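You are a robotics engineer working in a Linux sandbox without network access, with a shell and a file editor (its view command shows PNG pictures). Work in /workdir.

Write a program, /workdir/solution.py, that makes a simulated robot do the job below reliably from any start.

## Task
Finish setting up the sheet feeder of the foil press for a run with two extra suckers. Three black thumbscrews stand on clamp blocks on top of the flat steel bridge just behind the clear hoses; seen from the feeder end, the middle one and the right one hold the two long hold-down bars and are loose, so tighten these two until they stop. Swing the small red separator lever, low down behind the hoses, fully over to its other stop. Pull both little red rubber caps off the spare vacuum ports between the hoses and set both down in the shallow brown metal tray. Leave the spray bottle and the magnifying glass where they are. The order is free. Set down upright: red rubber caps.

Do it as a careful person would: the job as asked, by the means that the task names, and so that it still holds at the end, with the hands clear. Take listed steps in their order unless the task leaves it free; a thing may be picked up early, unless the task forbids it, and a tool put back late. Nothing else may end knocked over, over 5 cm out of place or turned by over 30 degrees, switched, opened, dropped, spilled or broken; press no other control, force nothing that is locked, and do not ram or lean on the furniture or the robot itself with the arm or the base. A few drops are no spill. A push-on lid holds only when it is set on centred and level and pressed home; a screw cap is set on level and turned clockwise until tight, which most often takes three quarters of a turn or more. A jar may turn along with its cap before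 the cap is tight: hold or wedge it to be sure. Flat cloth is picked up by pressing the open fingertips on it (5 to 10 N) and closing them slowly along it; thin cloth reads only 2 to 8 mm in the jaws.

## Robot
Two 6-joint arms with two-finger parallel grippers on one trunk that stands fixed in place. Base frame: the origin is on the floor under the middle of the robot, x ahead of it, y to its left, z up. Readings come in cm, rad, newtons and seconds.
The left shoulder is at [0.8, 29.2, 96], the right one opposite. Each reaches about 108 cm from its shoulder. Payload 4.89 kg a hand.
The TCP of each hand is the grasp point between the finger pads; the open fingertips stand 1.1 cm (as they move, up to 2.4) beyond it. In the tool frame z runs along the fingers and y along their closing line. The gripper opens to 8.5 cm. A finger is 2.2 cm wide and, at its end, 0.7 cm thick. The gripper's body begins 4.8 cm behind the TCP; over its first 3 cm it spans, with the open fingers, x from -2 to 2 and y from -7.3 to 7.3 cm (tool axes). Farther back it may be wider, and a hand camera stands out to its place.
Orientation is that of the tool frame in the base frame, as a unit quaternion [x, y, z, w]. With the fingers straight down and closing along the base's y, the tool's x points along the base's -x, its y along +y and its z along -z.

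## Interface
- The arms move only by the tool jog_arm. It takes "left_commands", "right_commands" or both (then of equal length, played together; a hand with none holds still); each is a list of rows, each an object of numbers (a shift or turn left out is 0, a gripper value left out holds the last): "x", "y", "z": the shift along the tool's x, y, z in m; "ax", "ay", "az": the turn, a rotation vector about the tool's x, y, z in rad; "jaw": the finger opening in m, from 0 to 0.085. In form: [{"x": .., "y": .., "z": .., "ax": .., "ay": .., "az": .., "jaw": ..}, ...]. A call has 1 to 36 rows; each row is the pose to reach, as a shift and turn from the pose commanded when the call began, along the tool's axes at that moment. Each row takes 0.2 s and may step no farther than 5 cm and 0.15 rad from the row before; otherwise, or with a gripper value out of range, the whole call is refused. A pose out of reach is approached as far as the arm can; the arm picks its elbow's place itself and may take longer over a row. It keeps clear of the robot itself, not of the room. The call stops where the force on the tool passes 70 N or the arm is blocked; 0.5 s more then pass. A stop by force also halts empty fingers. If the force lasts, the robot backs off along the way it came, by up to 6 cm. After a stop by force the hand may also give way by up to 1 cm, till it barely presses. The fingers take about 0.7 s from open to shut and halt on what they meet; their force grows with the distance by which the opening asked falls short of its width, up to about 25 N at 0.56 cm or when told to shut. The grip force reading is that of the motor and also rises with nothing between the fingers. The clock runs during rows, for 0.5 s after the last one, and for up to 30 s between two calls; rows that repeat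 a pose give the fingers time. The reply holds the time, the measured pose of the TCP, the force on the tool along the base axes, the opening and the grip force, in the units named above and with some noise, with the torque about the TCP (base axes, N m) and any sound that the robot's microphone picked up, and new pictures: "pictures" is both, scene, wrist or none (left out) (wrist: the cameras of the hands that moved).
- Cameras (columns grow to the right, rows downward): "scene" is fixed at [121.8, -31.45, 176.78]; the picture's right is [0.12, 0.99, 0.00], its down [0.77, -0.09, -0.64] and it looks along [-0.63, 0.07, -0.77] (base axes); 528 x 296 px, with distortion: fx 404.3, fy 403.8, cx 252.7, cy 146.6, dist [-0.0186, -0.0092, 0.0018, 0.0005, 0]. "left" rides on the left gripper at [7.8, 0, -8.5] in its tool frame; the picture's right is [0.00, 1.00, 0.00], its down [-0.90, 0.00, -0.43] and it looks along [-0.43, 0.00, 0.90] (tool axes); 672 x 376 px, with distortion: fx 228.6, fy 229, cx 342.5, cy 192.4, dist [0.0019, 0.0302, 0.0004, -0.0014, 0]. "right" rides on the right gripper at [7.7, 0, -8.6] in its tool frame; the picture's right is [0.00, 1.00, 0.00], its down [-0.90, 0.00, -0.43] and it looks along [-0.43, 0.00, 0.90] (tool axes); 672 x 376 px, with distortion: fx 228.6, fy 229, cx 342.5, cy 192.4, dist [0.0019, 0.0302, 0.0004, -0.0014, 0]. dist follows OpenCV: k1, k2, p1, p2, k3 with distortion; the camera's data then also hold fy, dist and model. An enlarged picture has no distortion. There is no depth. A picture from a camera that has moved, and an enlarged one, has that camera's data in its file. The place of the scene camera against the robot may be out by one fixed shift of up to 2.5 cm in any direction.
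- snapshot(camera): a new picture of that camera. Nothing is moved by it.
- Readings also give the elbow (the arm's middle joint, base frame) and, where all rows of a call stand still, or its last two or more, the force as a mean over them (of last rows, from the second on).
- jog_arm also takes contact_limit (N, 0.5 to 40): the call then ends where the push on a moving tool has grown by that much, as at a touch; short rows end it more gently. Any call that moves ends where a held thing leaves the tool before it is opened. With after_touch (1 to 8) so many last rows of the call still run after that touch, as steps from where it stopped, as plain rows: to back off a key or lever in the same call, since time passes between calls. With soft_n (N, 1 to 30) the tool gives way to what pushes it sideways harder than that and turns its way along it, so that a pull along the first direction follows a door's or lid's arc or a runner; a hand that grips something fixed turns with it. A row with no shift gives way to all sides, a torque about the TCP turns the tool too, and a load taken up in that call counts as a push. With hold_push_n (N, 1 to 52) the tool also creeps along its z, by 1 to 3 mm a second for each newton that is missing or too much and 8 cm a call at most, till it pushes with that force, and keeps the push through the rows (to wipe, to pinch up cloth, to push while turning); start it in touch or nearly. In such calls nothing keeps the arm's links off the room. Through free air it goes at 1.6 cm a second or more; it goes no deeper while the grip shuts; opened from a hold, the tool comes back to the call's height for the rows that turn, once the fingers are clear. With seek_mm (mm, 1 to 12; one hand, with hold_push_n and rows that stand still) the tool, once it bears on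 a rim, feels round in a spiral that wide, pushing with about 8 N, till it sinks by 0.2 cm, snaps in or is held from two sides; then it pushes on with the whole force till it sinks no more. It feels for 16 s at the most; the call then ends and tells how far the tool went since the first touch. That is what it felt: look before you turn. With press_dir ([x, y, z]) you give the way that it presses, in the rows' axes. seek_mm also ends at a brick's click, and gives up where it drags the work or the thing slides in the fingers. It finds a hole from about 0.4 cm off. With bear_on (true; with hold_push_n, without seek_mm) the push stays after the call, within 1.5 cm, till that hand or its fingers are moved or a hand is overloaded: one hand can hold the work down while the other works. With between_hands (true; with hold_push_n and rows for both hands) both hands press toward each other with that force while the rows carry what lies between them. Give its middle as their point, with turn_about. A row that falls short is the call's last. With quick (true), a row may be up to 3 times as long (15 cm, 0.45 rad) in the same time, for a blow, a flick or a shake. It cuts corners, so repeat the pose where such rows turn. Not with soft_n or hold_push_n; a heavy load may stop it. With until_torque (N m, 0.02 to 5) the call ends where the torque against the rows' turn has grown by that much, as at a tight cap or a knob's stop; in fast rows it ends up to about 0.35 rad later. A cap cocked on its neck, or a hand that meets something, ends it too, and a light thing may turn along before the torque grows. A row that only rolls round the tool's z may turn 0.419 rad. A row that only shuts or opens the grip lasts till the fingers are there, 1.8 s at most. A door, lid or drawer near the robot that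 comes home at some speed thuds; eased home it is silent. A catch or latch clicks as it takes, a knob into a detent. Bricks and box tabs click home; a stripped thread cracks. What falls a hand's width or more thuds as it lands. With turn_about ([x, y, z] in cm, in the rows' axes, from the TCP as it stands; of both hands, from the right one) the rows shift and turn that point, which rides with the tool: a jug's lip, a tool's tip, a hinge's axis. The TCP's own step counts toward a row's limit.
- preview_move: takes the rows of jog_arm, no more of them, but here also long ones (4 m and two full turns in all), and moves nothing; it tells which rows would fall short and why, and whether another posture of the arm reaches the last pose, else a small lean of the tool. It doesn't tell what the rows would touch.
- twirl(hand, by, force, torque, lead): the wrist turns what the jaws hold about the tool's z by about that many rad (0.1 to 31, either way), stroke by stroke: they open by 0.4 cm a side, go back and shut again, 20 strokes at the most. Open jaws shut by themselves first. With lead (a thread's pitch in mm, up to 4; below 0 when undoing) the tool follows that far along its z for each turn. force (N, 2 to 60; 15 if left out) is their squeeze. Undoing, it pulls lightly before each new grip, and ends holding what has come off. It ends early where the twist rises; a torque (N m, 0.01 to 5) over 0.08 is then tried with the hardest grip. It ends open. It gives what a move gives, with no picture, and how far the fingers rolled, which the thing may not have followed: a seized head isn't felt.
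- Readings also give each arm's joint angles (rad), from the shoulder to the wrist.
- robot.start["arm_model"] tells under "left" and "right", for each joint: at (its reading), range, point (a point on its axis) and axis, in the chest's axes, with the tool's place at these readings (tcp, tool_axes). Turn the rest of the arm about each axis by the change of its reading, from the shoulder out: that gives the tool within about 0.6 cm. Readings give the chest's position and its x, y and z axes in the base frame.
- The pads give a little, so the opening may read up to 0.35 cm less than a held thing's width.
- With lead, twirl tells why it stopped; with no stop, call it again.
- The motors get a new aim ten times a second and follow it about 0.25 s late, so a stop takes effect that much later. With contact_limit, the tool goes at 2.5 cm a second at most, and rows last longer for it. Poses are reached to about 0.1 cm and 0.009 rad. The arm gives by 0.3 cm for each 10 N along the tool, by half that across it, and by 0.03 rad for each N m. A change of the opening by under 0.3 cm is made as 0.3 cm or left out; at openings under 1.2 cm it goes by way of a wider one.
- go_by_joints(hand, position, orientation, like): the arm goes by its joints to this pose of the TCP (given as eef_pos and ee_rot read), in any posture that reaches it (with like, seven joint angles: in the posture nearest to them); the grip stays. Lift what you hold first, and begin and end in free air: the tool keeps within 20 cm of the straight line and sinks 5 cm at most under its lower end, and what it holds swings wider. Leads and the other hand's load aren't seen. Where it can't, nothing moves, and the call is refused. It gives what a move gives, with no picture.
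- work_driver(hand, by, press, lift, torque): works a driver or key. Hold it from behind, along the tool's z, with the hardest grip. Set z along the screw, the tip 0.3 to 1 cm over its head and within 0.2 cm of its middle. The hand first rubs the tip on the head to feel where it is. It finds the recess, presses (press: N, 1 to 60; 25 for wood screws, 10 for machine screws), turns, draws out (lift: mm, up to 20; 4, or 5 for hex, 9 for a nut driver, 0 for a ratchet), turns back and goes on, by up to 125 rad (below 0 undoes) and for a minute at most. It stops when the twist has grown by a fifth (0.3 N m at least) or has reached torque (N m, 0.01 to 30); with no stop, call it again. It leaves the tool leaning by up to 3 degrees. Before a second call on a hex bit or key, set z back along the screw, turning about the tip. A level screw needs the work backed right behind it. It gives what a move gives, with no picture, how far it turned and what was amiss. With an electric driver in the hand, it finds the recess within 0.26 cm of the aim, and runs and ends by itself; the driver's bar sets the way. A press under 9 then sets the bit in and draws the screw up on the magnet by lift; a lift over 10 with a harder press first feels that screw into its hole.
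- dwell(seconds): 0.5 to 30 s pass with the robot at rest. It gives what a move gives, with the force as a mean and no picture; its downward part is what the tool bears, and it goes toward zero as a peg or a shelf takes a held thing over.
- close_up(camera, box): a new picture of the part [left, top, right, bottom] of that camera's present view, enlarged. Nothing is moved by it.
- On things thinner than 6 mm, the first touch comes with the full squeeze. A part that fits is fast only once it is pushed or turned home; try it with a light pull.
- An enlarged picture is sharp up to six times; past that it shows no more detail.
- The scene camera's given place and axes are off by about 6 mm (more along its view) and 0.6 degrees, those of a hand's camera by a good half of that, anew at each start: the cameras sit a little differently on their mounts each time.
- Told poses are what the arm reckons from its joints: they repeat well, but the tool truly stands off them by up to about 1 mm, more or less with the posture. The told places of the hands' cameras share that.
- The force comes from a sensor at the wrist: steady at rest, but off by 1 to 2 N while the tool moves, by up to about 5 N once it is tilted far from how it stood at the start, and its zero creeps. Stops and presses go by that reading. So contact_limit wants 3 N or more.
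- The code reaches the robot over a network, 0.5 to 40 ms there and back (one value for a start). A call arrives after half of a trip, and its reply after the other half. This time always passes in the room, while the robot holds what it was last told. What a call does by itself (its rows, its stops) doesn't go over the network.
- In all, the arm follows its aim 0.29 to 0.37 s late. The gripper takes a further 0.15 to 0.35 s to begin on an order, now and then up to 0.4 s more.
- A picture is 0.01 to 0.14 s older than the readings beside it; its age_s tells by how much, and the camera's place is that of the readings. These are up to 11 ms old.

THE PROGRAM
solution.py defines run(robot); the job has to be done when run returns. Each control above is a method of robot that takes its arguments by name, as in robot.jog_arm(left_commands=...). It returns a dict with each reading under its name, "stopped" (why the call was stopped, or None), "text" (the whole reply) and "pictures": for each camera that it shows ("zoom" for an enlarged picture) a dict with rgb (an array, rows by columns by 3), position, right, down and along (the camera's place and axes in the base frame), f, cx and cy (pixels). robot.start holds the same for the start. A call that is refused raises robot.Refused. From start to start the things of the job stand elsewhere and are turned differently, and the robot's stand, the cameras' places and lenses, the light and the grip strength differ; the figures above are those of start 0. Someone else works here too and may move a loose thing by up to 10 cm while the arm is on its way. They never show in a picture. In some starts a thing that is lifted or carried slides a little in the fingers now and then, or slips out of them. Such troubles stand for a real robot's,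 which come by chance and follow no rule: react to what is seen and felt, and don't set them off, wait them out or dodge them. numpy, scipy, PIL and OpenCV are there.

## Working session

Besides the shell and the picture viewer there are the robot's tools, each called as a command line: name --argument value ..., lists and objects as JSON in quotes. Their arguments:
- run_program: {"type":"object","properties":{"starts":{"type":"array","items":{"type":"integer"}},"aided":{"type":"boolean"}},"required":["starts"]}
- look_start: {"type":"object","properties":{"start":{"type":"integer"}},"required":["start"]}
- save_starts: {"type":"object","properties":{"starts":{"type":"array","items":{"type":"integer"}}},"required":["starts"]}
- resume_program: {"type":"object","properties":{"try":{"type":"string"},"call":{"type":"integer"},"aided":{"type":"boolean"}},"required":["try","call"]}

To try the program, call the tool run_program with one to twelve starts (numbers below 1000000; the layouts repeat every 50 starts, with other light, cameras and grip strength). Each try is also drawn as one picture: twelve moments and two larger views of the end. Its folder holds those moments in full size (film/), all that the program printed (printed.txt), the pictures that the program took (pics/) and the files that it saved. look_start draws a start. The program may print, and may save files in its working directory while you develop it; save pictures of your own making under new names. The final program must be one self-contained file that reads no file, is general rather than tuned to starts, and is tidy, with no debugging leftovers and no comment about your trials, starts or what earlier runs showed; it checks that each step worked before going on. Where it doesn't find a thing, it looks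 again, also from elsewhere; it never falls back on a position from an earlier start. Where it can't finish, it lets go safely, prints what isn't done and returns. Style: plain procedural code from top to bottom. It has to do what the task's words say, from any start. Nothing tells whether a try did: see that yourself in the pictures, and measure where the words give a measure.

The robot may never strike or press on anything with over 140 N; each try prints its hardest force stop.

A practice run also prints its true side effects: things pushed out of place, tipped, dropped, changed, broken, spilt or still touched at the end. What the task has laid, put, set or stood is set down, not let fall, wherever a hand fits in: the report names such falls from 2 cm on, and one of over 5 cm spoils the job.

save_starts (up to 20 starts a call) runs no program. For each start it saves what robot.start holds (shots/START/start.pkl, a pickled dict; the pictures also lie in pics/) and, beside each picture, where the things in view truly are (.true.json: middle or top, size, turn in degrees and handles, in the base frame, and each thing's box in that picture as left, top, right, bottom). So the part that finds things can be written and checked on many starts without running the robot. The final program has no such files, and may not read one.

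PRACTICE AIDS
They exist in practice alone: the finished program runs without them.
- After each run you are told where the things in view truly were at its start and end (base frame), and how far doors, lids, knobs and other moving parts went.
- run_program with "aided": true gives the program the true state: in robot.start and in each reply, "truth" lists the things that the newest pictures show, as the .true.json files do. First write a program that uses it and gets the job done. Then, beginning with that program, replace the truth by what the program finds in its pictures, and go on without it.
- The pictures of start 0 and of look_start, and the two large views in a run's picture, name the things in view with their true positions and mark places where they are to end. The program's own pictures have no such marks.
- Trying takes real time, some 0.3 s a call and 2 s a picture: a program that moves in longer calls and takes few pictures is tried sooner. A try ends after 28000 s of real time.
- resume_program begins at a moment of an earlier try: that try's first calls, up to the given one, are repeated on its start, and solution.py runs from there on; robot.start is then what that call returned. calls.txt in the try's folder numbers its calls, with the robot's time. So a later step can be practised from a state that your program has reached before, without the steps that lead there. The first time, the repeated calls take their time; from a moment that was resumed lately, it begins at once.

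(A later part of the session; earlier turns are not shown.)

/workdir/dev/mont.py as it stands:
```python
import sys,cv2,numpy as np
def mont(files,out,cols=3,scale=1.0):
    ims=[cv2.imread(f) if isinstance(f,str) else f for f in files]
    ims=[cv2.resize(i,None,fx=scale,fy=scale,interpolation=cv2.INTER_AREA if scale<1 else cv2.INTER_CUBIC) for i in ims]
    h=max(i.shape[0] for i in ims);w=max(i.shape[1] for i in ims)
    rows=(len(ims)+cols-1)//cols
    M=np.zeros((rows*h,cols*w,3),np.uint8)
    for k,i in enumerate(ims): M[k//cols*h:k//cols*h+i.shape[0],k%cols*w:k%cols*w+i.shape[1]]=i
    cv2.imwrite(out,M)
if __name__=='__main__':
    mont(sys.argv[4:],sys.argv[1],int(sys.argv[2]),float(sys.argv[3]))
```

```bash
cd /workdir/dev; wc -l sol.py; cat sol.py | sed -n 1,430p
```

```text
854 sol.py
"""Finish setting up the sheet feeder of the foil press, with the left hand and its camera.

Once the press is found, places are given in the press frame: origin on the floor under the right
thumbscrew, x away from the feeder end, y to the left, z up. Lengths are in cm, angles in degrees.
"""
import cv2
import numpy as np
from scipy import ndimage
from scipy.optimize import least_squares
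from scipy.spatial.transform import Rotation

# How the press is built. Where it stands, and each part's exact place, is measured in the pictures.
LAYOUT = {
    'middle thumbscrew': (0.0, 10.5, 97.1),
    'right thumbscrew': (0.0, 0.0, 97.15),
    'lever': (-8.6, -0.7, 91.1),
    'right cap': (-15.6, 4.75, 98.2),
    'left cap': (-15.6, 11.9, 98.2),
}
# Level patches by which the press is recognised: x range, y range, height, shade, weight.
PATCHES = [
    ((-30.2, -19.0), (-8.8, 19.9), 87.0, 'cream', 3),
    ((-37.0, -32.5), (-14.0, 26.0), 87.0, 'dark', 1),
    ((-32.0, -21.0), (-14.0, -10.3), 87.0, 'dark', 1),
    ((-32.0, -21.0), (22.0, 26.0), 87.0, 'dark', 1),
    ((-36.0, -22.0), (25.5, 28.8), 98.8, 'dark', 1),
    ((-36.0, -3.0), (30.3, 35.0), 98.8, 'light', 1),
    ((-20.0, -6.0), (-24.0, -18.0), 99.0, 'light', 1),
]
# What lies over the pile of card, seen from the side as circles: x, z, radius.
OVER_PILE = np.array([(-27.4, 90.5, 0.6), (-22.5, 90.35, 0.25), (-18.7, 92.0, 0.5), (-16.2, 90.0, 0.9),
                      (-17.2, 96.0, 0.6), (-16.0, 100.0, 0.9), (-16.0, 103.0, 0.9), (-16.0, 106.0, 0.9)])
# The way to each cap between the hoses and past the grey cable: yaw about its port, and how far to keep left.
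CAP_WAYS = {'right cap': (0.0, 0.0), 'left cap': (20.0, 0.25)}
PILE_TOP = 87.0
PORT_TILT = -21.0
LEVER_SWING = 40.0
CAP_HEIGHT = 1.44
CAP_RADIUS = 0.5
TRAY_SIZE = (13.0, 11.3)
TRAY_FLOOR = 99.4

# The hand seen from the side, as boxes in the tool frame: lowest x and z, highest x and z.
HAND = np.array([(-1.1, -1.3, 1.1, 2.4), (-1.4, -3.0, 1.4, -1.3), (-1.7, -4.8, 1.7, -3.0), (-2.1, -7.0, 2.1, -4.8),
                 (-6.0, -11.5, 9.5, -7.0), (-4.2, -30.0, 4.2, -11.5)])
CAMERA = np.array([7.8, 0.0, -8.5])
LONGEST_ARM = 81.1
SHORTEST_ARM = 15.8
SAFE_HEIGHT = 138.0
LANE = -24.8
PAD_CORNER = np.array([1.1, 0.0, 2.4])
UP = np.array([0.0, 0.0, 1.0])

job = {}


# ---------------------------------------------------------------- geometry

def turn(axis, degrees):
    return Rotation.from_euler(axis, degrees, degrees=True).as_matrix()


def facing(heading, pitch=0.0):
    """Tool axes with the fingers down, then swung forward by pitch toward the heading."""
    return turn('z', heading) @ turn('y', -pitch) @ np.diag([-1.0, 1.0, -1.0])


def to_base(point):
    return job['origin'] + np.asarray(point, float) @ job['axes'].T


def to_press(point):
    return (np.asarray(point, float) - job['origin']) @ job['axes']


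def bearing_of(point):
    way = np.asarray(point, float) - to_press(job['shoulder'])
    return np.degrees(np.arctan2(way[1], way[0]))


def stretch(position, axes):
    """How far the left upper arm and forearm have to span for this pose of the tool."""
    wrist = position - 24.2 * axes[:, 2] - to_press(job['shoulder'])
    bearing = np.arctan2(wrist[1], wrist[0]) + np.arcsin(min(1.0, 13.4 / np.hypot(*wrist[:2])))
    across = np.array([-np.sin(bearing), np.cos(bearing), 0.0])
    link = np.cross(across, axes[:, 2])
    link *= np.sign(link[:2] @ wrist[:2]) / np.linalg.norm(link)
    return np.linalg.norm(wrist - 10.0 * link + 13.4 * across)


def leaned(point, axes, offset=(0.0, 0.0, 0.0)):
    """The pose that puts the tool's offset on the point, leaned outward as far as the reach demands."""
    outward = turn('z', bearing_of(point))
    for lean in np.arange(0.0, 70.0, 0.5):
        tool = outward @ turn('y', -lean) @ outward.T @ axes
        position = np.asarray(point, float) - tool @ offset
        if stretch(position, tool) < LONGEST_ARM:
            break
    return position, tool


# ---------------------------------------------------------------- moving

def base_pose(hand):
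    reply = job['reply']
    return np.array(reply[hand + '_eef_pos'], float), Rotation.from_quat(reply[hand + '_ee_rot']).as_matrix()


def tool_pose(hand='left'):
    position, axes = base_pose(hand)
    return to_press(position), job['axes'].T @ axes


def move(poses, step=4.0, swing=0.13, jaw=None, hand='left', **options):
    """Go through the poses in rows of at most step cm and swing rad. False if the arm was stopped."""
    path = [job['aim'].get(hand) or base_pose(hand)]
    for position, axes in poses:
        start, start_axes = path[-1]
        shift = to_base(position) - start
        twist = Rotation.from_matrix(start_axes.T @ job['axes'] @ axes).as_rotvec()
        count = int(max(np.linalg.norm(shift) / step, np.linalg.norm(twist) / swing)) + 1
        for share in np.arange(1, count + 1) / count:
            path.append((start + share * shift, start_axes @ Rotation.from_rotvec(share * twist).as_matrix()))
    for first in range(0, len(path) - 1, 36):
        (start, start_axes), *part = path[first:first + 37]
        rows = []
        for position, axes in part:
            shift = (position - start) @ start_axes / 100
            twist = Rotation.from_matrix(start_axes.T @ axes).as_rotvec()
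            rows.append(dict(zip(('x', 'y', 'z', 'ax', 'ay', 'az'), [*shift.tolist(), *twist.tolist()])))
            if jaw is not None:
                rows[-1]['jaw'] = jaw / 100
        job['reply'] = job['robot'].jog_arm(**{hand + '_commands': rows}, **options)
        arrived = not job['reply']['stopped'] and 'out of reach' not in job['reply']['text']
        job['aim'][hand] = part[-1] if arrived else None
        if job['reply']['stopped']:
            return False
    return True


def travel(poses, **options):
    """A move through free air, where nothing should stop the arm."""
    if not move(poses, **options):
        raise RuntimeError(f"the arm was stopped on its way ({job['reply']['stopped']})")


def grip(width):
    job['reply'] = job['robot'].jog_arm(left_commands=[{'jaw': width / 100}] * 2)
    return job['reply']['left_grip_width']


def rise(height, hand='left'):
    position, axes = tool_pose(hand)
    travel([(np.append(position[:2], max(position[2], height)), axes)], hand=hand)


# ---------------------------------------------------------------- seeing

def look():
    """Let the hand settle and take a picture with its camera."""
    job['reply'] = job['robot'].jog_arm(left_commands=[{}], pictures='wrist')
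    job['aim']['left'] = None
    return job['reply']['pictures']['left']


def lens(picture):
    """Place and axes (right, down, along) of a picture's camera, with the mount's error taken out."""
    axes = np.column_stack([picture['right'], picture['down'], picture['along']])
    place = picture['position'] + axes @ job['mount'][:3]
    return to_press(place), job['axes'].T @ axes @ Rotation.from_rotvec(job['mount'][3:]).as_matrix()


def project(picture, points):
    place, axes = lens(picture)
    x, y, z = np.moveaxis((np.asarray(points, float) - place) @ axes, -1, 0)
    x, y = x / np.maximum(z, 0.01), y / np.maximum(z, 0.01)
    k1, k2, p1, p2, k3 = picture.get('dist', np.zeros(5))
    r = x * x + y * y
    gain = 1 + r * (k1 + r * (k2 + r * k3))
    u = picture['cx'] + picture['f'] * (x * gain + 2 * p1 * x * y + p2 * (r + 2 * x * x))
    v = picture['cy'] + picture.get('fy', picture['f']) * (y * gain + p1 * (r + 2 * y * y) + 2 * p2 * x * y)
    return np.stack([u, v], -1)


def on_level(picture, pixels, height):
    """Where the rays through the pixels meet a level plane. Nearly flat rays end far away."""
    inner = np.array([[picture['f'], 0, picture['cx']], [0, picture.get('fy', picture['f']), picture['cy']], [0, 0, 1]])
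    bend = np.asarray(picture.get('dist', np.zeros(5)), float)
    flat = cv2.undistortPoints(np.asarray(pixels, float).reshape(-1, 1, 2), inner, bend).reshape(-1, 2)
    place, axes = lens(picture)
    ways = np.column_stack([flat, np.ones(len(flat))]) @ axes.T
    return place + ways * (height - place[2]) / np.minimum(ways[:, 2:], -0.01)


def view_angles(picture):
    """For each pixel, the tangents of its angles to the right of and below the camera's axis."""
    v, u = np.indices(picture['rgb'].shape[:2])
    return (u - picture['cx']) / picture['f'], (v - picture['cy']) / picture['f']


def pixels_per_cm(picture, point):
    place, axes = lens(picture)
    return picture['f'] / max((point - place) @ axes[:, 2], 0.01)


def sample(image, picture, points):
    pixels = project(picture, points).clip(-9, 9999).astype(np.float32)
    return cv2.remap(image, pixels, None, cv2.INTER_LINEAR, borderMode=cv2.BORDER_REPLICATE)


def enlarge(picture, point, radius):
    """A close-up of what lies within the radius of the point, or None if that is out of view."""
    centre = project(picture, point)
    size = picture['rgb'].shape[1::-1]
    if (centre < 10).any() or (centre + 10 > size).any():
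        return None
    half = max(radius * pixels_per_cm(picture, point), 32)
    box = [int(edge) for edge in (*np.maximum(centre - half, 0), *np.minimum(centre + half, size))]
    return job['robot'].close_up(camera='left', box=box)['pictures']['zoom']


def slopes(image, blur):
    image = cv2.GaussianBlur(image, (0, 0), blur)
    return np.dstack([cv2.Sobel(image, cv2.CV_32F, 1, 0), cv2.Sobel(image, cv2.CV_32F, 0, 1)]) * np.float32(blur / 3.2)


def redness(picture):
    rgb = picture['rgb'].astype(np.float32)
    return np.clip(((rgb[..., 0] - rgb[..., 1:].max(2)) / (rgb[..., 0] + 12) - 0.15) / 0.2, 0, 1)


def darkness(picture):
    return -np.log(picture['rgb'].astype(np.float32).mean(2) + 8)


def lathe(profile):
    around = np.linspace(0, 2 * np.pi, 36, endpoint=False)
    return np.array([(radius * np.cos(a), radius * np.sin(a), height) for radius, height in profile for a in around])


def knob_shape():
    return [lathe([(1.08, -0.27), (1.08, 0.15)])]


def cap_shape(axes):
    return [lathe([(0.5, -0.72), (0.5, 0.3), (0.44, 0.52), (0.3, 0.66), (0.1, 0.72)]) @ axes.T]


def lever_shape(swing):
    blade = np.array([(x, y, z) for x in (-0.13, 0.13) for y in (-0.46, 0.46) for z in (0.0, 4.6)])
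    return [blade @ turn('y', swing).T, lathe([(0.26, -0.6), (0.26, 2.17)]) @ turn('x', 90).T]


def match_outline(picture, shade, point, shapes, reach):
    """Slide the outline of each shape (a list of convex bodies) over the edges of the shade, up to reach cm
    from the point. Gives for each shape how well it fits, from 0 to 1, and the pixel of its origin."""
    scale = pixels_per_cm(picture, point)
    blur = max(0.06 * scale, 1.0)
    edges = slopes(shade, blur)
    edges /= np.linalg.norm(edges, axis=2, keepdims=True) + 0.25
    span = int(reach * scale) + 1
    too_far = np.hypot(*(np.indices((2 * span + 1,) * 2) - span)) > span
    fits = []
    for shape in shapes:
        outlines = [project(picture, point + body) for body in shape]
        low = np.floor(np.vstack(outlines).min(0) - 3 * blur)
        width, height = np.ceil(np.vstack(outlines).max(0) + 3 * blur - low).astype(int)
        mask = np.zeros((height, width), np.uint8)
        for outline in outlines:
            cv2.fillConvexPoly(mask, cv2.convexHull(np.int32((outline - low) * 16)), 255, cv2.LINE_8, 4)
        normals = slopes(mask / np.float32(255), blur / 2)
        window = cv2.warpAffine(edges, np.column_stack([np.eye(2), span - low]), (width + 2 * span, height + 2 * span))
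        scores = cv2.matchTemplate(window, normals, cv2.TM_CCORR) / np.linalg.norm(normals, axis=2).sum()
        scores[too_far] = 0
        _, score, _, corner = cv2.minMaxLoc(scores)
        fits.append((score, project(picture, point) + corner - span))
    return fits


# ---------------------------------------------------------------- finding the press, its parts and the tray

def shade_maps(picture):
    rgb = cv2.GaussianBlur(picture['rgb'].astype(np.float32), (0, 0), 1.0) + 4
    grey = rgb.mean(2)
    light = np.tanh(2 * np.log(grey / (0.45 * np.percentile(grey, 90))))
    yellow = (rgb[..., :2].mean(2) - rgb[..., 2]) / grey
    cream = np.minimum(light, np.clip((yellow - np.median(yellow)) / 0.04 - 1, -1, 1))
    x, y = view_angles(picture)
    past_fingers = (y < 0.12) | ((abs(x) < 0.27) & (y < 0.55))
    past_fingers[[0, -1]] = past_fingers[:, [0, -1]] = False
    return {'cream': cream * past_fingers, 'light': light * past_fingers, 'dark': -light * past_fingers}


def agreement(picture, maps, stands):
    """How well the picture shows the patches of the press for each stand (x, y, yaw), from -1 to 1."""
    cos, sin = np.cos(np.radians(stands[:, 2:])), np.sin(np.radians(stands[:, 2:]))
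    total = 0
    for *ranges, height, shade, weight in PATCHES:
        x, y = (a.ravel() for a in np.meshgrid(*(np.linspace(a, b, int((b - a) / 2.5) + 2) for a, b in ranges)))
        x, y = stands[:, :1] + cos * x - sin * y, stands[:, 1:2] + sin * x + cos * y
        points = np.dstack(np.broadcast_arrays(x, y, height))
        total = total + weight * sample(maps[shade], picture, points).mean(1)
    return total / sum(patch[-1] for patch in PATCHES)


def match_press(picture):
    """Look for the pile of cream card and the press around it. If it is there, move the frame onto it."""
    maps = shade_maps(picture)
    v, u = np.nonzero(maps['cream'] > 0.5)
    spots = on_level(picture, np.column_stack([u, v]), PILE_TOP)[:, :2] if len(u) else np.zeros((0, 2))
    spots = spots[np.linalg.norm(spots - lens(picture)[0][:2], axis=1) < 120]
    if len(spots) < 50:
        return False
    spots = np.unique(np.round(spots / 3), axis=0) * 3
    spots = spots[::len(spots) // 500 + 1]
    pile = np.mean(PATCHES[0][:2], axis=1)
    stands = np.vstack([np.column_stack([spots - turn('z', yaw)[:2, :2] @ pile, np.full(len(spots), yaw)])
                        for yaw in range(-180, 180, 6)])
    grid = np.indices((7, 7, 7)).reshape(3, -1).T - 3
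    for step in (1.0, 0.5, 0.25, 0.12):
        scores = agreement(picture, maps, stands)
        best = stands[np.argmax(scores)]
        stands = best + grid * [step, step, 2 * step]
    if scores.max() < 0.63:
        return False
    job['origin'], job['axes'] = to_base([*best[:2], 0.0]), job['axes'] @ turn('z', best[2])
    return True


def adjust():
    """Fit the stand of the press, the camera's mount and the place of each part to all sightings so far."""
    origin, axes = job['origin'], job['axes']

    def errors(values):
        job['origin'], job['axes'], job['mount'] = origin + values[:3], axes @ turn('z', values[3]), values[4:10]
        job['parts'] = {name: LAYOUT[name] + offset for name, offset in zip(LAYOUT, values[10:].reshape(-1, 3))}
        misses = [(project(picture, job['parts'][name]) - pixel) / scale
                  for name, picture, pixel, scale in job['sightings']]
        return np.append(np.ravel(misses) / 0.05, values / spread)

    spread = np.array([5.0, 5.0, 0.5, 5.0] + [0.4] * 3 + [0.007] * 3 + [0.1] * 3 * len(LAYOUT))
    errors(least_squares(errors, np.zeros(len(spread)), loss='soft_l1', f_scale=1.5, x_scale=spread, max_nfev=40).x)


def sight(name, picture, reach):
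    """Find a part of the press in a close-up and keep the sighting. For the lever, also note its swing."""
    point = job['parts'][name]
    zoom = enlarge(picture, point + 2.5 * UP, 4.0) if name == 'lever' else enlarge(picture, point, 3.0)
    if zoom is None:
        return False
    swings = np.arange(-4.0, LEVER_SWING + 7.0, 2.0)
    if name == 'lever':
        shade, shapes, least = redness(zoom), [lever_shape(swing) for swing in swings], 0.45
    elif name.endswith('cap'):
        shade, shapes, least = redness(zoom), [cap_shape(turn('y', PORT_TILT))], 0.45
    else:
        shade, shapes, least = darkness(zoom), [knob_shape()], 0.3
    scores, pixels = zip(*match_outline(zoom, shade, point, shapes, reach))
    best = np.argmax(scores)
    if scores[best] < least:
        return False
    if name == 'lever':
        job['swing'] = swings[best]
    job['sightings'].append((name, zoom, pixels[best], pixels_per_cm(zoom, point)))
    return True


def sight_from(name, poses, **options):
    """Look at a part from one pose after another until it is seen, and refine the fit with that."""
    for pose in poses:
        travel([pose], **options)
        if sight(name, look(), 1.0):
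            adjust()
            return True
    return False


def measure_parts():
    """Sight the parts from four sides, which also tells how the camera sits on the hand."""
    behind = ['lever', 'right thumbscrew', 'middle thumbscrew']
    views = [
        ([((-25, 8, 111), facing(0, 40))], ['right cap', 'left cap']),
        ([((-22, 6, 118), facing(0, 10)), ((-12, 5, 118), facing(0))], ['right cap'] + behind),
        ([((-10, 0, 118), facing(90))], behind),
        ([((-5, 7, 117), facing(135))], behind),
    ]
    for way, names in views:
        travel([leaned(*pose) for pose in way])
        picture = look()
        reach = 1.3 if len(job['sightings']) >= 2 else 2.8
        if sum(sight(name, picture, reach) for name in names):
            adjust()
    return len(job['sightings']) >= 7


def find_press():
    """Look down from one place around the robot after another until the feeder is seen, then measure its parts."""
    for *place, heading in ((45, 30, 0), (38, 55, 45), (55, 5, 0), (20, 60, 90), (58, 45, 20), (55, -10, -30)):
        job.update(origin=np.zeros(3), axes=np.eye(3), mount=np.zeros(6), sightings=[],
                   parts={name: np.array(point) for name, point in LAYOUT.items()})
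        travel([leaned((*place, SAFE_HEIGHT), facing(heading))], jaw=8.5)
        if match_press(look()):
            travel([leaned((-24, 4, 128), facing(0))])
            if match_press(look()) and measure_parts():
                return True
            travel([leaned((-24, 4, 128), facing(0))])
    return False


def match_tray(picture, around, reach, yaws):
    """The best fit of a smooth brown rectangle with a rim near a place on the right housing: score, yaw, middle."""
    cell = 0.2
    half_x, half_y = (int(round(side / 2 / cell)) for side in TRAY_SIZE)
    steps = np.arange(-reach - 9, reach + 9, cell)
    grid = np.dstack(np.meshgrid(steps, steps, [0.0], indexing='ij'))
    rgb = cv2.GaussianBlur(picture['rgb'].astype(np.float32), (0, 0), 0.8) + 8
    x, y = view_angles(picture)
    past_fingers = np.float32((y < 0.0) | (abs(x) > 0.12 + 2.2 * y * y))

    def mean_over(values, box):
        return cv2.blur(values * seen, box) / np.maximum(cv2.blur(seen, box), 0.35)

    found = []
    for yaw in yaws:
        points = grid @ turn('z', yaw).T + (*around[:2], TRAY_FLOOR + 0.8)
        flat, seen = sample(rgb, picture, points), sample(past_fingers, picture, points)
        edges = np.abs(slopes(np.log(flat.mean(2)), 1.0))
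        edges /= np.linalg.norm(edges, axis=2, keepdims=True) + 0.15
        across = edges[..., 1] - edges[..., 0]
        ends = ndimage.maximum_filter1d(mean_over(across, (2 * half_y - 5, 1)), 3, 0)
```

```bash
cd /workdir/dev; cat sol.py | sed -n 430,900p
```

```text
        ends = ndimage.maximum_filter1d(mean_over(across, (2 * half_y - 5, 1)), 3, 0)
        sides = ndimage.maximum_filter1d(mean_over(-across, (1, 2 * half_x - 5)), 3, 1)
        rims = np.array([np.roll(ends, half_x, 0), np.roll(ends, -half_x, 0),
                         np.roll(sides, half_y, 1), np.roll(sides, -half_y, 1)])
        brown = np.clip((flat[..., 0] - flat[..., 2]) / flat.mean(2) / 0.05, -1, 1)
        floor = mean_over(0.2 * brown - edges.sum(2), (2 * half_y - 14, 2 * half_x - 14))
        scores = (rims.mean(0) + rims.min(0)) / 2 + floor
        scores[np.linalg.norm(grid, axis=2) > reach] = 0
        _, score, _, (column, row) = cv2.minMaxLoc(scores)
        found.append((score, yaw, np.append(points[row, column, :2], TRAY_FLOOR)))
    return max(found, key=lambda entry: entry[0])


def shows_hollow(picture, centre):
    """Whether a cap seen from above stands on its head, with its dark inside in view."""
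    rings = lathe([(radius, 0.5) for radius in (0.15, 0.25, 0.35, 0.42)])
    red = sample(picture['rgb'][..., 0], picture, centre + rings[None])
    return np.percentile(red, 20) < 0.55 * np.percentile(red, 90)


def loose_caps(picture, floor, low, high):
    """The caps on a level floor between the corners low and high: for each its centre, and the heading
    of its closed end if it has fallen over, or None if it stands upright."""
    _, _, stats, middles = cv2.connectedComponentsWithStats(np.uint8(redness(picture) > 0.5))
    headings = [None, *range(0, 360, 10)]
    shapes = [cap_shape(np.eye(3) if heading is None else turn('z', heading) @ turn('y', 90)) for heading in headings]
    caps = []
    for area, point in zip(stats[:, cv2.CC_STAT_AREA], on_level(picture, middles, floor + CAP_RADIUS)):
        inside = (low < point[:2]).all() and (point[:2] < high).all()
        if not inside or not 0.3 < area / pixels_per_cm(picture, point) ** 2 < 5.0:
            continue
        zoom = enlarge(picture, point, 2.5)
        if zoom is None:
            continue
        scores, pixels = zip(*match_outline(zoom, redness(zoom), point, shapes, 1.0))
        best = np.argmax(scores)
        centre = on_level(zoom, pixels[best], floor + (CAP_RADIUS if best else CAP_HEIGHT / 2))[0]
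        if scores[best] > 0.48 and all(np.linalg.norm(centre - other) > 0.7 for other, _ in caps):
            caps.append((centre, 0 if best == 0 and shows_hollow(zoom, centre) else headings[best]))
    return caps


def go_over_pile():
    """Take the hand up to a place over the feeder end from which it turns either way."""
    position, axes = tool_pose()
    travel([leaned(np.append(position[:2], max(position[2], 108)), axes), leaned((-26, -3, 114), facing(0, 10))])


def look_down(place):
    travel([leaned(place, facing(75, -10), CAMERA)])
    return look()


def survey_tray(expected=0):
    """Find the tray on the right housing, and the caps in and beside it, from straight above.
    Look again from elsewhere while the tray or an expected cap is missing."""
    go_over_pile()
    found, job['caps'] = False, []
    for place in ((-30, -21, 122), (-27, -17, 127), (-34, -15, 125), (-22, -18, 124)):
        picture = look_down(place)
        if not found:
            score, yaw, middle = match_tray(picture, (-26, -22), 15.0, range(-88, 92, 4))
            if score < 0.52:
                continue
            found, job['tray'], job['tray yaw'] = True, middle, yaw
            if np.linalg.norm(middle[:2] - place[:2]) > 3.0:
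                picture = look_down((max(middle[0], -31), middle[1], 123))
        job['caps'] = max(job['caps'], loose_caps(picture, TRAY_FLOOR, (-40, -29), (-13, -14)), key=len)
        if len(job['caps']) >= expected:
            break
    return found


def standing_caps():
    return [centre for centre, heading in job['caps'] if heading is None and wall_gaps(centre).min() > 0]


def wall_gaps(point):
    """How far a point is inside the tray's walls that lie toward its +x, +y, -x and -y."""
    x, y, _ = (point - job['tray']) @ turn('z', job['tray yaw'])
    return np.tile(TRAY_SIZE, 2) / 2 - 0.4 - (x, y, -x, -y)


# ---------------------------------------------------------------- the thumbscrews

def knob_hold(head, turned, pitch, lift=0.0):
    """The pose with the fingertips on a thumbscrew's head, turned clockwise about it. The camera is on top."""
    axes = facing(bearing_of(head) - 5 - turned, pitch) @ turn('z', 180)
    return head - 1.6 * axes[:, 2] + lift * UP, axes


def knob_stroke(head, pitch):
    """Turn the gripped head clockwise by one stroke. Gives how far it went if it met its stop, else None."""
    if move([knob_hold(head, turned, pitch) for turned in range(5, 36, 5)], swing=0.03, until_torque=0.2):
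        return None
    begun, now = knob_hold(head, 0, pitch)[1][:, 1], tool_pose()[1][:, 1]
    turned = np.degrees(np.arctan2(np.cross(now, begun)[2], now @ begun))
    move([knob_hold(head, turned + 7, pitch)] * 2, swing=0.04)
    return turned


def tighten(name):
    """Turn a thumbscrew stroke by stroke until it stops, and a fresh grip gets it no farther."""
    for _ in range(3):
        head = job['parts'][name]
        pitch = next((pitch for pitch in range(46)
                      if max(stretch(*knob_hold(head, turned, pitch, 2.0)) for turned in (0, 35)) < LONGEST_ARM), 45)
        hovers = [leaned(*knob_hold(head, turned, pitch, lift)) for turned, lift in ((10, 7), (0, 10), (25, 5))]
        if not sight_from(name, hovers, jaw=3.4, step=2.0):
            continue
        head = job['parts'][name]
        travel([knob_hold(head, 0, pitch, 3.0)], step=1.0)
        met_stop = tight = False
        if move([knob_hold(head, 0, pitch)], step=0.5, contact_limit=8):
            for _ in range(30):
                if tight or not 1.8 < grip(0.0) < 2.6:
                    break
                turned = knob_stroke(head, pitch)
                grip(3.4)
                travel([knob_hold(head, 0, pitch)])
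                tight = met_stop and turned is not None and turned < 22
                met_stop = turned is not None
        grip(3.4)
        travel([knob_hold(head, 0, pitch, 2.0), hovers[0]], step=2.0)
        if tight:
            return True
    return False


# ---------------------------------------------------------------- the lever

def lever_hold(swing, lift=0.0, back=0.0):
    """The pose with the end of the lever's blade between the fingertips, leaning away from hoses and bridge."""
    share = swing / LEVER_SWING
    axes = turn('y', 14 - 17 * share) @ turn('x', -10 - 4 * share) @ facing(90)
    tip = job['parts']['lever'] + turn('y', swing) @ (-0.15, 0.0, 3.8) + (-back, 0.0, lift)
    return leaned(tip, axes, (0.0, 1.0, 2.4))


def swing_lever():
    """Push the lever over with the inside of a finger until it stops, and see that it stays there."""
    gate = leaned((-1, -1, 103), facing(95))
    travel([gate], step=2.0, jaw=2.0)
    done = False
    for force in (4, 6, 8, None):
        if not sight_from('lever', [lever_hold(25, 4.0), lever_hold(35, 5.0), lever_hold(15, 5.0)], step=1.0):
            continue
        done = job['swing'] >= LEVER_SWING - 3 and force != 4
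        if done or force is None:
            break
        begin = np.clip(job['swing'], 0, LEVER_SWING - 5)
        if move([lever_hold(begin, 1.8, 0.5), lever_hold(begin, 0.0, 0.5)], step=0.5, contact_limit=8):
            move([lever_hold(swing) for swing in np.arange(begin, LEVER_SWING + 11, 5)], step=0.15, contact_limit=force)
        position, axes = tool_pose()
        travel([(position + (-0.5, 0.0, 0.2), axes), (position + (-0.5, 0.0, 2.5), axes)], step=1.0)
    way_out = (((1, -1, 108), 100), ((-1, 0, 116), 100), ((-10, 0, 118), 90))
    travel([gate] + [leaned(place, facing(heading)) for place, heading in way_out], step=2.0)
    return done


# ---------------------------------------------------------------- the caps

def holds_cap():
    return 0.6 < job['reply']['left_grip_width'] < 1.8 and job['reply']['left_finger_force'] > 3.0


def clear_of_hoses():
    """Bring the held cap to the lane along the feeder end, where the hand is free to turn."""
    move([leaned((LANE, tool_pose()[0][1] - 1.0, 101.0), facing(0, 30), PAD_CORNER)], step=2.5)
    if holds_cap():
        move([leaned((LANE, -9.0, 101.8), facing(-45, 25), PAD_CORNER)], step=2.5)


def pull_cap(name):
    """Pinch a cap aslant from the feeder end, with the corners of the pads just short of its open end, and draw
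    it off along its port. Gives the pitch of the hand against the cap, or None if the cap stays on."""
    yaw, margin = CAP_WAYS[name]
    port = turn('y', PORT_TILT) @ turn('z', yaw)
    back = -(port @ facing(0, 60))[:, 2]

    def hold(pitch, away=0.0, lift=0.0, aside=0.0):
        tool = port @ facing(0, pitch)
        corner = job['parts'][name] + port @ (0.0, aside, -0.57) + away * back + lift * UP
        return corner - tool @ PAD_CORNER, tool

    pitch = next((pitch for pitch in range(42, 28, -2) if stretch(*hold(pitch, 4.0)) > SHORTEST_ARM), 28)
    hovers = [hold(pitch, 4.0), hold(pitch - 12, 6.0, 1.0), hold(20, 7.0, 3.0)]
    go_over_pile()
    travel([hovers[-1]], jaw=1.8)
    pinched = False
    for aside in margin + np.array([0.0, 0.2, -0.2, 0.1, -0.1]):
        if not sight_from(name, hovers, step=2.5, jaw=1.8):
            return pitch if pinched else None
        travel([hold(pitch, 3.5, aside=aside)], step=2.5)
        if move([hold(pitch, aside=aside)], step=0.4, contact_limit=12):
            move([hold(pitch)] * 2, jaw=1.4)
            if grip(0.0) < 1.4 and holds_cap():
                pinched = True
                position, tool = hold(pitch)
                position = position + 1.6 * port[:, 2]
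                move([(position, tool)], step=0.2)
                if holds_cap():
                    move([(position + 4.0 * back * (1, 1, 0), tool)], step=1.0)
                if holds_cap():
                    clear_of_hoses()
                    return pitch
        grip(1.8)
    travel([hovers[0], hovers[-1]], step=1.0)
    return None


def tray_hold(spot, pitch, lift, offset=PAD_CORNER):
    """The pose with the tool's offset over a spot, coming from the pile's side as far as the reach allows."""
    for heading in range(-90, -50, 3):
        tool = facing(heading, pitch)
        if stretch(spot + 2.0 * UP - tool @ offset, tool) < LONGEST_ARM:
            break
    return leaned(spot + lift * UP, tool, offset)


def free_spot(pitch):
    """A place on the tray's floor, within reach and off the walls, where the hand spares the standing caps."""
    spots = [job['tray'] + turn('z', job['tray yaw']) @ (x / 2, y / 2, 0.0) for x in range(-5, 6) for y in range(-4, 5)]
    caps, tool = standing_caps(), facing(-75, pitch)
    wanted = job['tray'] + ((-1.0, 2.0, 0.0) if caps else (1.5, -1.0, 0.0))

    def cost(spot):
        crowding = sum(max(0.0, 3.8 - np.linalg.norm((spot - cap)[:2])) + max(0.0, (cap - spot)[1]) for cap in caps)
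        too_far = max(0.0, stretch(spot - tool @ PAD_CORNER, tool) - LONGEST_ARM + 1.0)
        return np.linalg.norm(spot - wanted) + 10 * crowding + 3 * too_far

    return min(spots, key=cost)


def put_in_tray(pitch, offset=PAD_CORNER):
    """Carry the held cap low to the tray, see that the tray is still there, lower the cap by touch with
    the hand at this pitch, and let go."""
    if holds_cap():
        move([tray_hold(free_spot(pitch), 15, 3.0)], step=2.5)
    if holds_cap() and match_tray(look(), job['tray'], 1.0, [job['tray yaw']])[0] < 0.24:
        survey_tray()
        go_over_pile()
        move([tray_hold(free_spot(pitch), 15, 6.0)], step=2.5)
    spot = free_spot(pitch)
    if holds_cap():
        move([tray_hold(spot, pitch, lift, offset) for lift in (3.0, 1.4)], step=1.5)
    if holds_cap():
        move([tray_hold(spot, pitch, -0.8, offset)], step=0.1, contact_limit=3)
    grip(2.2)
    position, tool = tool_pose()
    travel([leaned(position + 3.0 * UP, tool)], step=1.0)


def pinch_loose(centre, tool, offset, run_up):
    """Go down on a loose cap till the fingertips touch the floor, pinch it at this offset in the tool and lift it."""
    position, forward = centre - tool @ offset, tool[:, 2]
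    travel([(position - run_up * forward, tool)], step=2.5, jaw=2.5)
    if move([(position - 0.8 * forward, tool)], step=0.5, contact_limit=5):
        move([(position + 0.7 * forward, tool)], step=0.1, contact_limit=3)
        move([(tool_pose()[0] + 0.1 * UP, tool)], jaw=1.9)
        for width in (1.5, 1.2, 0.0):
            grip(width)
    move([(position - run_up * forward, tool)], step=1.0)
    return holds_cap()


def holds_on_pile(centre):
    """The pinches within reach for a cap on the pile, with the jaws closing along the rods. Gives for each the
    pitch, the cap's offset in the tool, and the lesser of two margins: pads over the cap, and hand to the rods."""
    holds = []
    for pitch in range(-20, 46, 2):
        tool, sin, cos = facing(0, pitch), np.sin(np.radians(pitch)), np.cos(np.radians(pitch))
        if not SHORTEST_ARM < stretch(centre - 2.2 * tool[:, 2], tool) < LONGEST_ARM:
            continue
        for x in np.arange(-1.5, 1.6, 0.1):
            offset = np.array([x, 0.0, PAD_CORNER[2] - (CAP_RADIUS - 0.1 - PAD_CORNER[0] * abs(sin) + x * sin) / cos])
            circles = ((np.insert(OVER_PILE[:, :2], 1, centre[1], axis=1) - centre) @ tool + offset)[:, None, ::2]
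            outside = np.maximum(HAND[:, :2] - circles, circles - HAND[:, 2:]).clip(0)
            room = (np.linalg.norm(outside, axis=2).min(1) - OVER_PILE[:, 2]).min()
            holds.append((pitch, offset, min(room, (PAD_CORNER - abs(offset))[::2].min() + 0.35)))
    return holds


def fetch_from_pile(missed):
    """Search the pile of card for a fallen cap, reach it between the rods and lay it in the tray.
    The pitches that have missed it are kept in the list, so that the next try comes another way."""
    go_over_pile()
    for place in ((LANE, 3, 124), (-32, 6, 122), (-20, 0, 127)):
        caps = loose_caps(look_down(place), PILE_TOP, (-33, -11), (-15, 22))
        if caps:
            break
    else:
        return False
    centre = np.append(caps[0][0][:2], PILE_TOP + CAP_RADIUS)
    holds = [hold for hold in holds_on_pile(centre) if hold[2] > -0.2]
    if not holds:
        return False
    pitch, offset, _ = max(holds, key=lambda hold: hold[2] - 0.15 * sum(abs(hold[0] - other) < 6 for other in missed))
    travel([leaned((-27, centre[1], 114), facing(0, 10))])
    if pinch_loose(centre, facing(0, pitch), offset, 13.0):
        clear_of_hoses()
        put_in_tray(pitch)
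    else:
        missed.append(pitch)
    return True


def turn_over(centre, heading):
    """Bring the hand, fingers down, over a place by the tray, and turn it to a heading or as near to that as
    the wrist goes. Gives the tool's axes."""
    middle = bearing_of(tool_pose()[0]) + 12
    tool = facing(middle + np.clip((heading - middle + 180) % 360 - 180, -166, 166))
    travel([leaned(centre + 13.0 * UP, facing(-45)), leaned(centre + 10.0 * UP, tool)])
    return leaned(centre + 3.0 * UP, tool)[1]


def turn_back(tool):
    above = job['tray'] + (1.0, 0.0, 7.0)
    move([leaned(above, tool), leaned(above, facing(-35))])


def roll_out(centre, heading):
    """Roll a cap out of a corner of the tray, where no finger fits beside it, under the shut fingertips."""
    walls = job['tray yaw'] + 90 * np.argsort(wall_gaps(centre))[:2]
    outward = max(walls, key=lambda wall: abs(np.sin(np.radians(wall - heading))))
    inward = turn('z', outward) @ (-1.0, 0.0, 0.0)
    tool = turn_over(centre, outward)
    position = centre - 0.5 * inward - PAD_CORNER[2] * tool[:, 2]
    travel([(position + 2.2 * UP, tool)], step=1.0, jaw=0.0)
    move([(position, tool)], step=0.1, contact_limit=3)
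    position = tool_pose()[0] - 0.12 * UP
    move([(position, tool), (position + 3.2 * inward, tool), (position + 3.2 * inward + 2.0 * UP, tool)], step=0.3)
    turn_back(tool)


def stand_up(centre, heading):
    """Pinch a lying cap from above and tip it up onto its open end. One that lies by a wall, or points
    away at the end of the reach, is first laid down anew in the free part of the tray."""
    gaps = wall_gaps(centre)
    offset, pitch = (PAD_CORNER[0] + 0.1 - CAP_HEIGHT / 2, 0.0, 2.0), 72
    if gaps.min() < 2.3:
        heading = job['tray yaw'] + 90 * np.argmin(gaps) + (0 if gaps.min() > 0 else 180)
        offset, pitch = (-0.8, 0.0, 2.1), 0
    elif leaned(centre + 3.0 * UP, facing(heading))[1][:, 2] @ turn('z', heading)[:, 0] > 0.1:
        heading, pitch = heading + 180, 0
    tool = turn_over(centre, heading)
    held = pinch_loose(centre, tool, offset, 3.0)
    turn_back(tool)
    if held:
        put_in_tray(pitch, PAD_CORNER if pitch else (offset[0], 0.0, PAD_CORNER[2]))


def settle_caps(count):
    """See that so many caps stand upright in the tray. Fetch and stand up any that has fallen."""
    missed = []
    for _ in range(9):
        if not survey_tray(count) or len(standing_caps()) >= count:
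            return
        strays = [cap for cap in job['caps'] if cap[1] is not None or wall_gaps(cap[0]).min() <= 0]
        if strays:
            nearest, next_nearest = np.sort(wall_gaps(strays[0][0]))[:2]
            if nearest > 0 and next_nearest < 1.8:
                roll_out(*strays[0])
            else:
                stand_up(*strays[0])
        elif not fetch_from_pile(missed):
            return
    survey_tray(count)


# ---------------------------------------------------------------- the job

def let_go():
    """Open the fingers a little, back out along them and go up clear of the press."""
    position, axes = tool_pose()
    if position[2] < 108:
        grip(min(job['reply']['left_grip_width'] + 1.0, 8.5))
        position = position - 5 * axes[:, 2]
        move([(position, axes)], step=1.0)
    move([leaned(np.append(position[:2], max(position[2], 126)), axes)], step=2.5)


def run(robot):
    job.clear()
    job.update(robot=robot, reply=robot.start, aim={}, origin=np.zeros(3), axes=np.eye(3), caps=[],
               shoulder=np.add(robot.start['arm_model']['left']['point'][0], robot.start['chest position']))
    left_over = {
        'middle thumbscrew': 'tighten the middle thumbscrew',
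        'right thumbscrew': 'tighten the right thumbscrew',
        'lever': 'swing the lever over',
        'right cap': 'pull off the right cap',
        'left cap': 'pull off the left cap',
        'tray': 'stand both caps in the tray',
    }
    try:
        rise(SAFE_HEIGHT, 'right')
        rise(SAFE_HEIGHT, 'left')
        travel([((32, -42, SAFE_HEIGHT), facing(0))], hand='right')
        if not find_press():
            raise RuntimeError('the feeder of the press was not found')

        travel([leaned((1, 9, 112), facing(135))], jaw=3.4)
        for name in ('middle thumbscrew', 'right thumbscrew'):
            if tighten(name):
                del left_over[name]
        if swing_lever():
            del left_over['lever']

        travel([leaned((-22, 0, 118), facing(45))])
        if not survey_tray():
            raise RuntimeError('the tray was not found')
        pulled = 0
        for name in ('right cap', 'left cap'):
            pitch = pull_cap(name)
            if pitch is not None:
                del left_over[name]
                pulled += 1
                put_in_tray(pitch)
                settle_caps(pulled)
        if len(standing_caps()) == 2:
            del left_over['tray']
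    except (RuntimeError, robot.Refused) as trouble:
        print('Stopped early:', trouble)
    let_go()
    print('Not done: ' + '; '.join(left_over.values()) if left_over else 'All done.')
```

```bash
cd /workdir/dev; cat hook.py; echo -----; cat k.py; echo ----; cat lx.py; echo ----; cat ed.py; ls /workdir /workdir/runs | head -120
```

```text
# ======== development hook
import pickle, time, traceback, inspect
np.set_printoptions(suppress=True, precision=2, linewidth=200)
_OUT = open('log.txt', 'w'); _KEEP = []; _LOG = []
def _p(*a): print(*a, file=_OUT, flush=True)
def _who():
    return '/'.join(f.function for f in inspect.stack(0)[2:6] if f.function in globals() and f.function not in ('move', 'travel', 'run') and f.function[0] != '_')[:34]
class _Robot:
    def __init__(s, r): s.r = r; s.start = r.start; s.Refused = r.Refused
    def __getattr__(s, k): return getattr(s.r, k)
    def jog_arm(s, **k):
        r = s.r.jog_arm(**k); hand = 'left' if 'left_commands' in k else 'right'; F = job['axes']
        extra = [l[:90 + 200 * ("reach" in l)] for l in r['text'].split('\n') if not l.startswith(('time_s', 'left_', 'right_', 'chest', 'left joints', 'right joints', 'pictures', 'truth'))]
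        _LOG.append((_who(), hand, r[hand + '_eef_pos'], r[hand + '_ee_rot'], k[hand + '_commands'], r['left_grip_width']))
        if k.get('pictures'):
            _KEEP.append((_who(), r['pictures']['left'], job['origin'], job['axes'], job.get('mount'), r.get('truth')))
            for t in r.get('truth') or []:
                if ('port cap' in t['name'] or 'parts tray' in t['name']) and 'centre' in t and 'tray' in job: _p('      *', t['name'], np.round(to_press(t['centre']), 1), {q: t[q] for q in ('tilt', 'yaw') if q in t})
        else: _p(f"{_who():20s} t{r['time_s']}", to_press(r[hand + '_eef_pos']), 'F', np.round(F.T @ r[hand + '_force'], 1), 'T', F.T @ r[hand + '_torque'], 'w', r[hand + '_grip_width'], r[hand + '_finger_force'], *extra)
        return r
    def close_up(s, **k):
        r = s.r.close_up(**k); _KEEP.append(('zoom ' + _who(), r['pictures']['zoom'], job['origin'], job['axes'], job.get('mount'), None)); return r
def _wrap(name, tell):
    f = globals()[name]
    def g(*a, **k):
        t = time.process_time(); out = f(*a, **k); _p('  >', name, tell(a, out), f'{time.process_time() - t:.1f}s'); return out
    globals()[name] = g
def _best(a, out):
    i = int(np.argmax([o[0] for o in out])); e = f' up {out[0][0]:.2f} lie {max(o[0] for o in out[1:]):.2f} flip {max(out[(i + 17 + d) % 36 + 1][0] for d in (-1, 0, 1)):.2f}' if len(out) == 37 else ''; return f'{_who()}{e} at {a[2]} #{i} {out[i][0]:.2f} off {(out[i][1] - project(a[0], a[2])) / pixels_per_cm(a[0], a[2])}'
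_wrap('match_outline', _best)
_wrap('match_press', lambda a, o: (o, job['origin'], np.degrees(np.arctan2(job['axes'][1, 0], job['axes'][0, 0])).round(1).item()))
_wrap('adjust', lambda a, o: (job['origin'], np.degrees(np.arctan2(job['axes'][1, 0], job['axes'][0, 0])).round(2).item(), job['mount'][:3], np.degrees(job['mount'][3:])))
_wrap('match_tray', lambda a, o: (a[2], round(o[0], 2), o[1], o[2]))
_wrap('knob_stroke', lambda a, o: o)
_run = run
def run(robot):
    try: _run(_Robot(robot))
    except Exception: traceback.print_exc(); traceback.print_exc(file=_OUT)
    finally: pickle.dump((_KEEP, _LOG, job['origin'], job['axes']), open('keep.pkl', 'wb'))
_wrap('loose_caps', lambda a, o: o)
-----
import pickle,glob,sys,numpy as np,cv2
from mont import mont
np.set_printoptions(precision=2,suppress=True,linewidth=200)
def keeps(pat):
    for d in sorted(glob.glob('/workdir/runs/'+pat)):
        yield d.split('/')[-1],pickle.load(open(d+'/keep.pkl','rb'))
if __name__=='__main__':
    ims=[]
    for s,(K,LOG,o,F) in keeps(sys.argv[1]):
        for i,k in enumerate(K):
            if any(k[0].startswith(w) for w in sys.argv[2].split(',')):
                im=np.ascontiguousarray(k[1]['rgb'][:,:,::-1]); cv2.putText(im,f'{s[9:]} {i}',(5,25),0,.9,(0,255,0),2); ims.append(im)
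    mont(ims,'/tmp/m.png',int(sys.argv[3]),float(sys.argv[4]))
----
import re,sys,glob
d=sys.argv[1] if len(sys.argv)>1 else sorted(glob.glob('/workdir/runs/*'))[-1]
last=None
for l in open(d+'/log.txt'):
    l=re.sub(r' +',' ',l.strip()); o=None
    if l.startswith('####') or 'Error' in l or l.startswith('File'): o=l[:110]
    elif l.startswith('* ') and 'cap' in l and not re.search(r'10[2-9]\.\d *\]|11\d\.\d *\]|98\.2\]',l): o=re.sub(r"red port cap|[{}':]",'',l)
    elif '> match_outline loose' in l: o='  saw '+re.sub(r'.*?(up .*?) off.*',r'\1',l)
    elif '> match_tray' in l:
        r,s=map(float,re.search(r'\(([\d.]+), (-?[\d.]+)',l).groups())
        if s<(0.58 if r>2 else 0.38): o=l[:80]
    elif 'reach' in l: o='  REACH '+l.split(' F ')[0]
    elif l.startswith('grip/pinch_loose/'): o='  pinch '+re.sub(r'.*t[\d.]+ (\[.*?\]).* w (\S+).*',r'\1 \2',l)
    elif 'stopped' in l and not re.search(r'row (1[0-9])',l) and not l.startswith(('pinch_loose t','knob','swing')): o='  STOP '+l.split(' F ')[0]+re.search(r' row \d+',l).group(0)+(' LEFT' if 'left the tool' in l else '')
    if o and o!=last: print(o.replace('array',''))
    if o and o.startswith('*'): last=o
----
class Ed:
    def __init__(s,f='sol.py'): s.f=f; s.s=open(f).read()
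    def rep(s,a,b):
        assert s.s.count(a)==1,(s.s.count(a),a); s.s=s.s.replace(a,b)
    def between(s,a,b,new):
        assert s.s.count(a)==1,(s.s.count(a),a); i=s.s.index(a); j=s.s.index(b,i); s.s=s.s[:i]+new+s.s[j:]
    def save(s): open(s.f,'w').write(s.s)
/workdir:
dev
pics
runs
shots
solution.py
start0

/workdir/runs:
002_start1
004_start0
005_start1
006_start1
007_start10
008_start0
008_start1
009_start1
010_start0
010_start54
011_start109
011_start156
011_start203
011_start267
011_start321
011_start388
011_start419
011_start58
012_start100
012_start321
013_start1020
013_start1073
013_start501
013_start552
013_start606
013_start657
013_start708
013_start761
013_start812
013_start864
013_start915
013_start968
014_start657
015_start657
016_start1100
016_start1154
016_start1206
016_start1259
016_start1311
016_start1367
016_start1422
016_start1475
017_start1100
017_start1206
017_start1259
017_start1422
018_start1422
019_start1100
020_start1100
021_start1422
022_start1422
023_start1100
024_start1100
025_start1100
026_start2000
026_start2058
026_start2113
026_start2154
026_start2206
026_start2251
026_start2302
026_start2353
026_start2418
026_start2488
026_start2527
026_start2583
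027_start1206
028_start3050
028_start3109
028_start3155
028_start3219
028_start3271
028_start3334
029_start3219
030_start3219
031_start2113
031_start2353
031_start2488
031_start3219
031_start3419
031_start3520
031_start3612
031_start3628
```

```bash
cd /workdir/dev; python k.py 031_start3612 look/look_down,look/put_in 3 0.75; grep -n "match_tray\|loose_caps" ../runs/031_start3612/log.txt
```

```text
91:  > match_tray (15.0, 0.5, 0, array([-30.8, -21.6,  99.4])) 1.4s
93:  > match_tray (15.0, 0.53, 0, array([-30.4, -21.6,  99.4])) 1.2s
95:  > loose_caps [] 0.0s
110:  > match_tray (1.0, 0.59, 0, array([-30.4, -21.2,  99.4])) 0.0s
117:  > match_tray (15.0, 0.49, 0, array([-30.4, -21.6,  99.4])) 1.1s
119:  > match_tray (15.0, 0.51, 0, array([-30.4, -21.6,  99.4])) 1.3s
121:  > match_tray (15.0, 0.35, 0, array([-30.4, -21. ,  99.4])) 1.1s
123:  > match_tray (15.0, 0.29, 0, array([-30.4, -21.2,  99.4])) 1.4s
138:  > match_tray (1.0, 0.58, 0, array([-30.4, -21.2,  99.4])) 0.0s
145:  > match_tray (15.0, 0.49, 0, array([-30.4, -21.6,  99.4])) 1.2s
147:  > match_tray (15.0, 0.49, 0, array([-30.4, -21.6,  99.4])) 1.2s
149:  > match_tray (15.0, 0.36, 0, array([-30.4, -21. ,  99.4])) 1.1s
151:  > match_tray (15.0, 0.29, 0, array([-30.4, -21.4,  99.4])) 1.2s
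```

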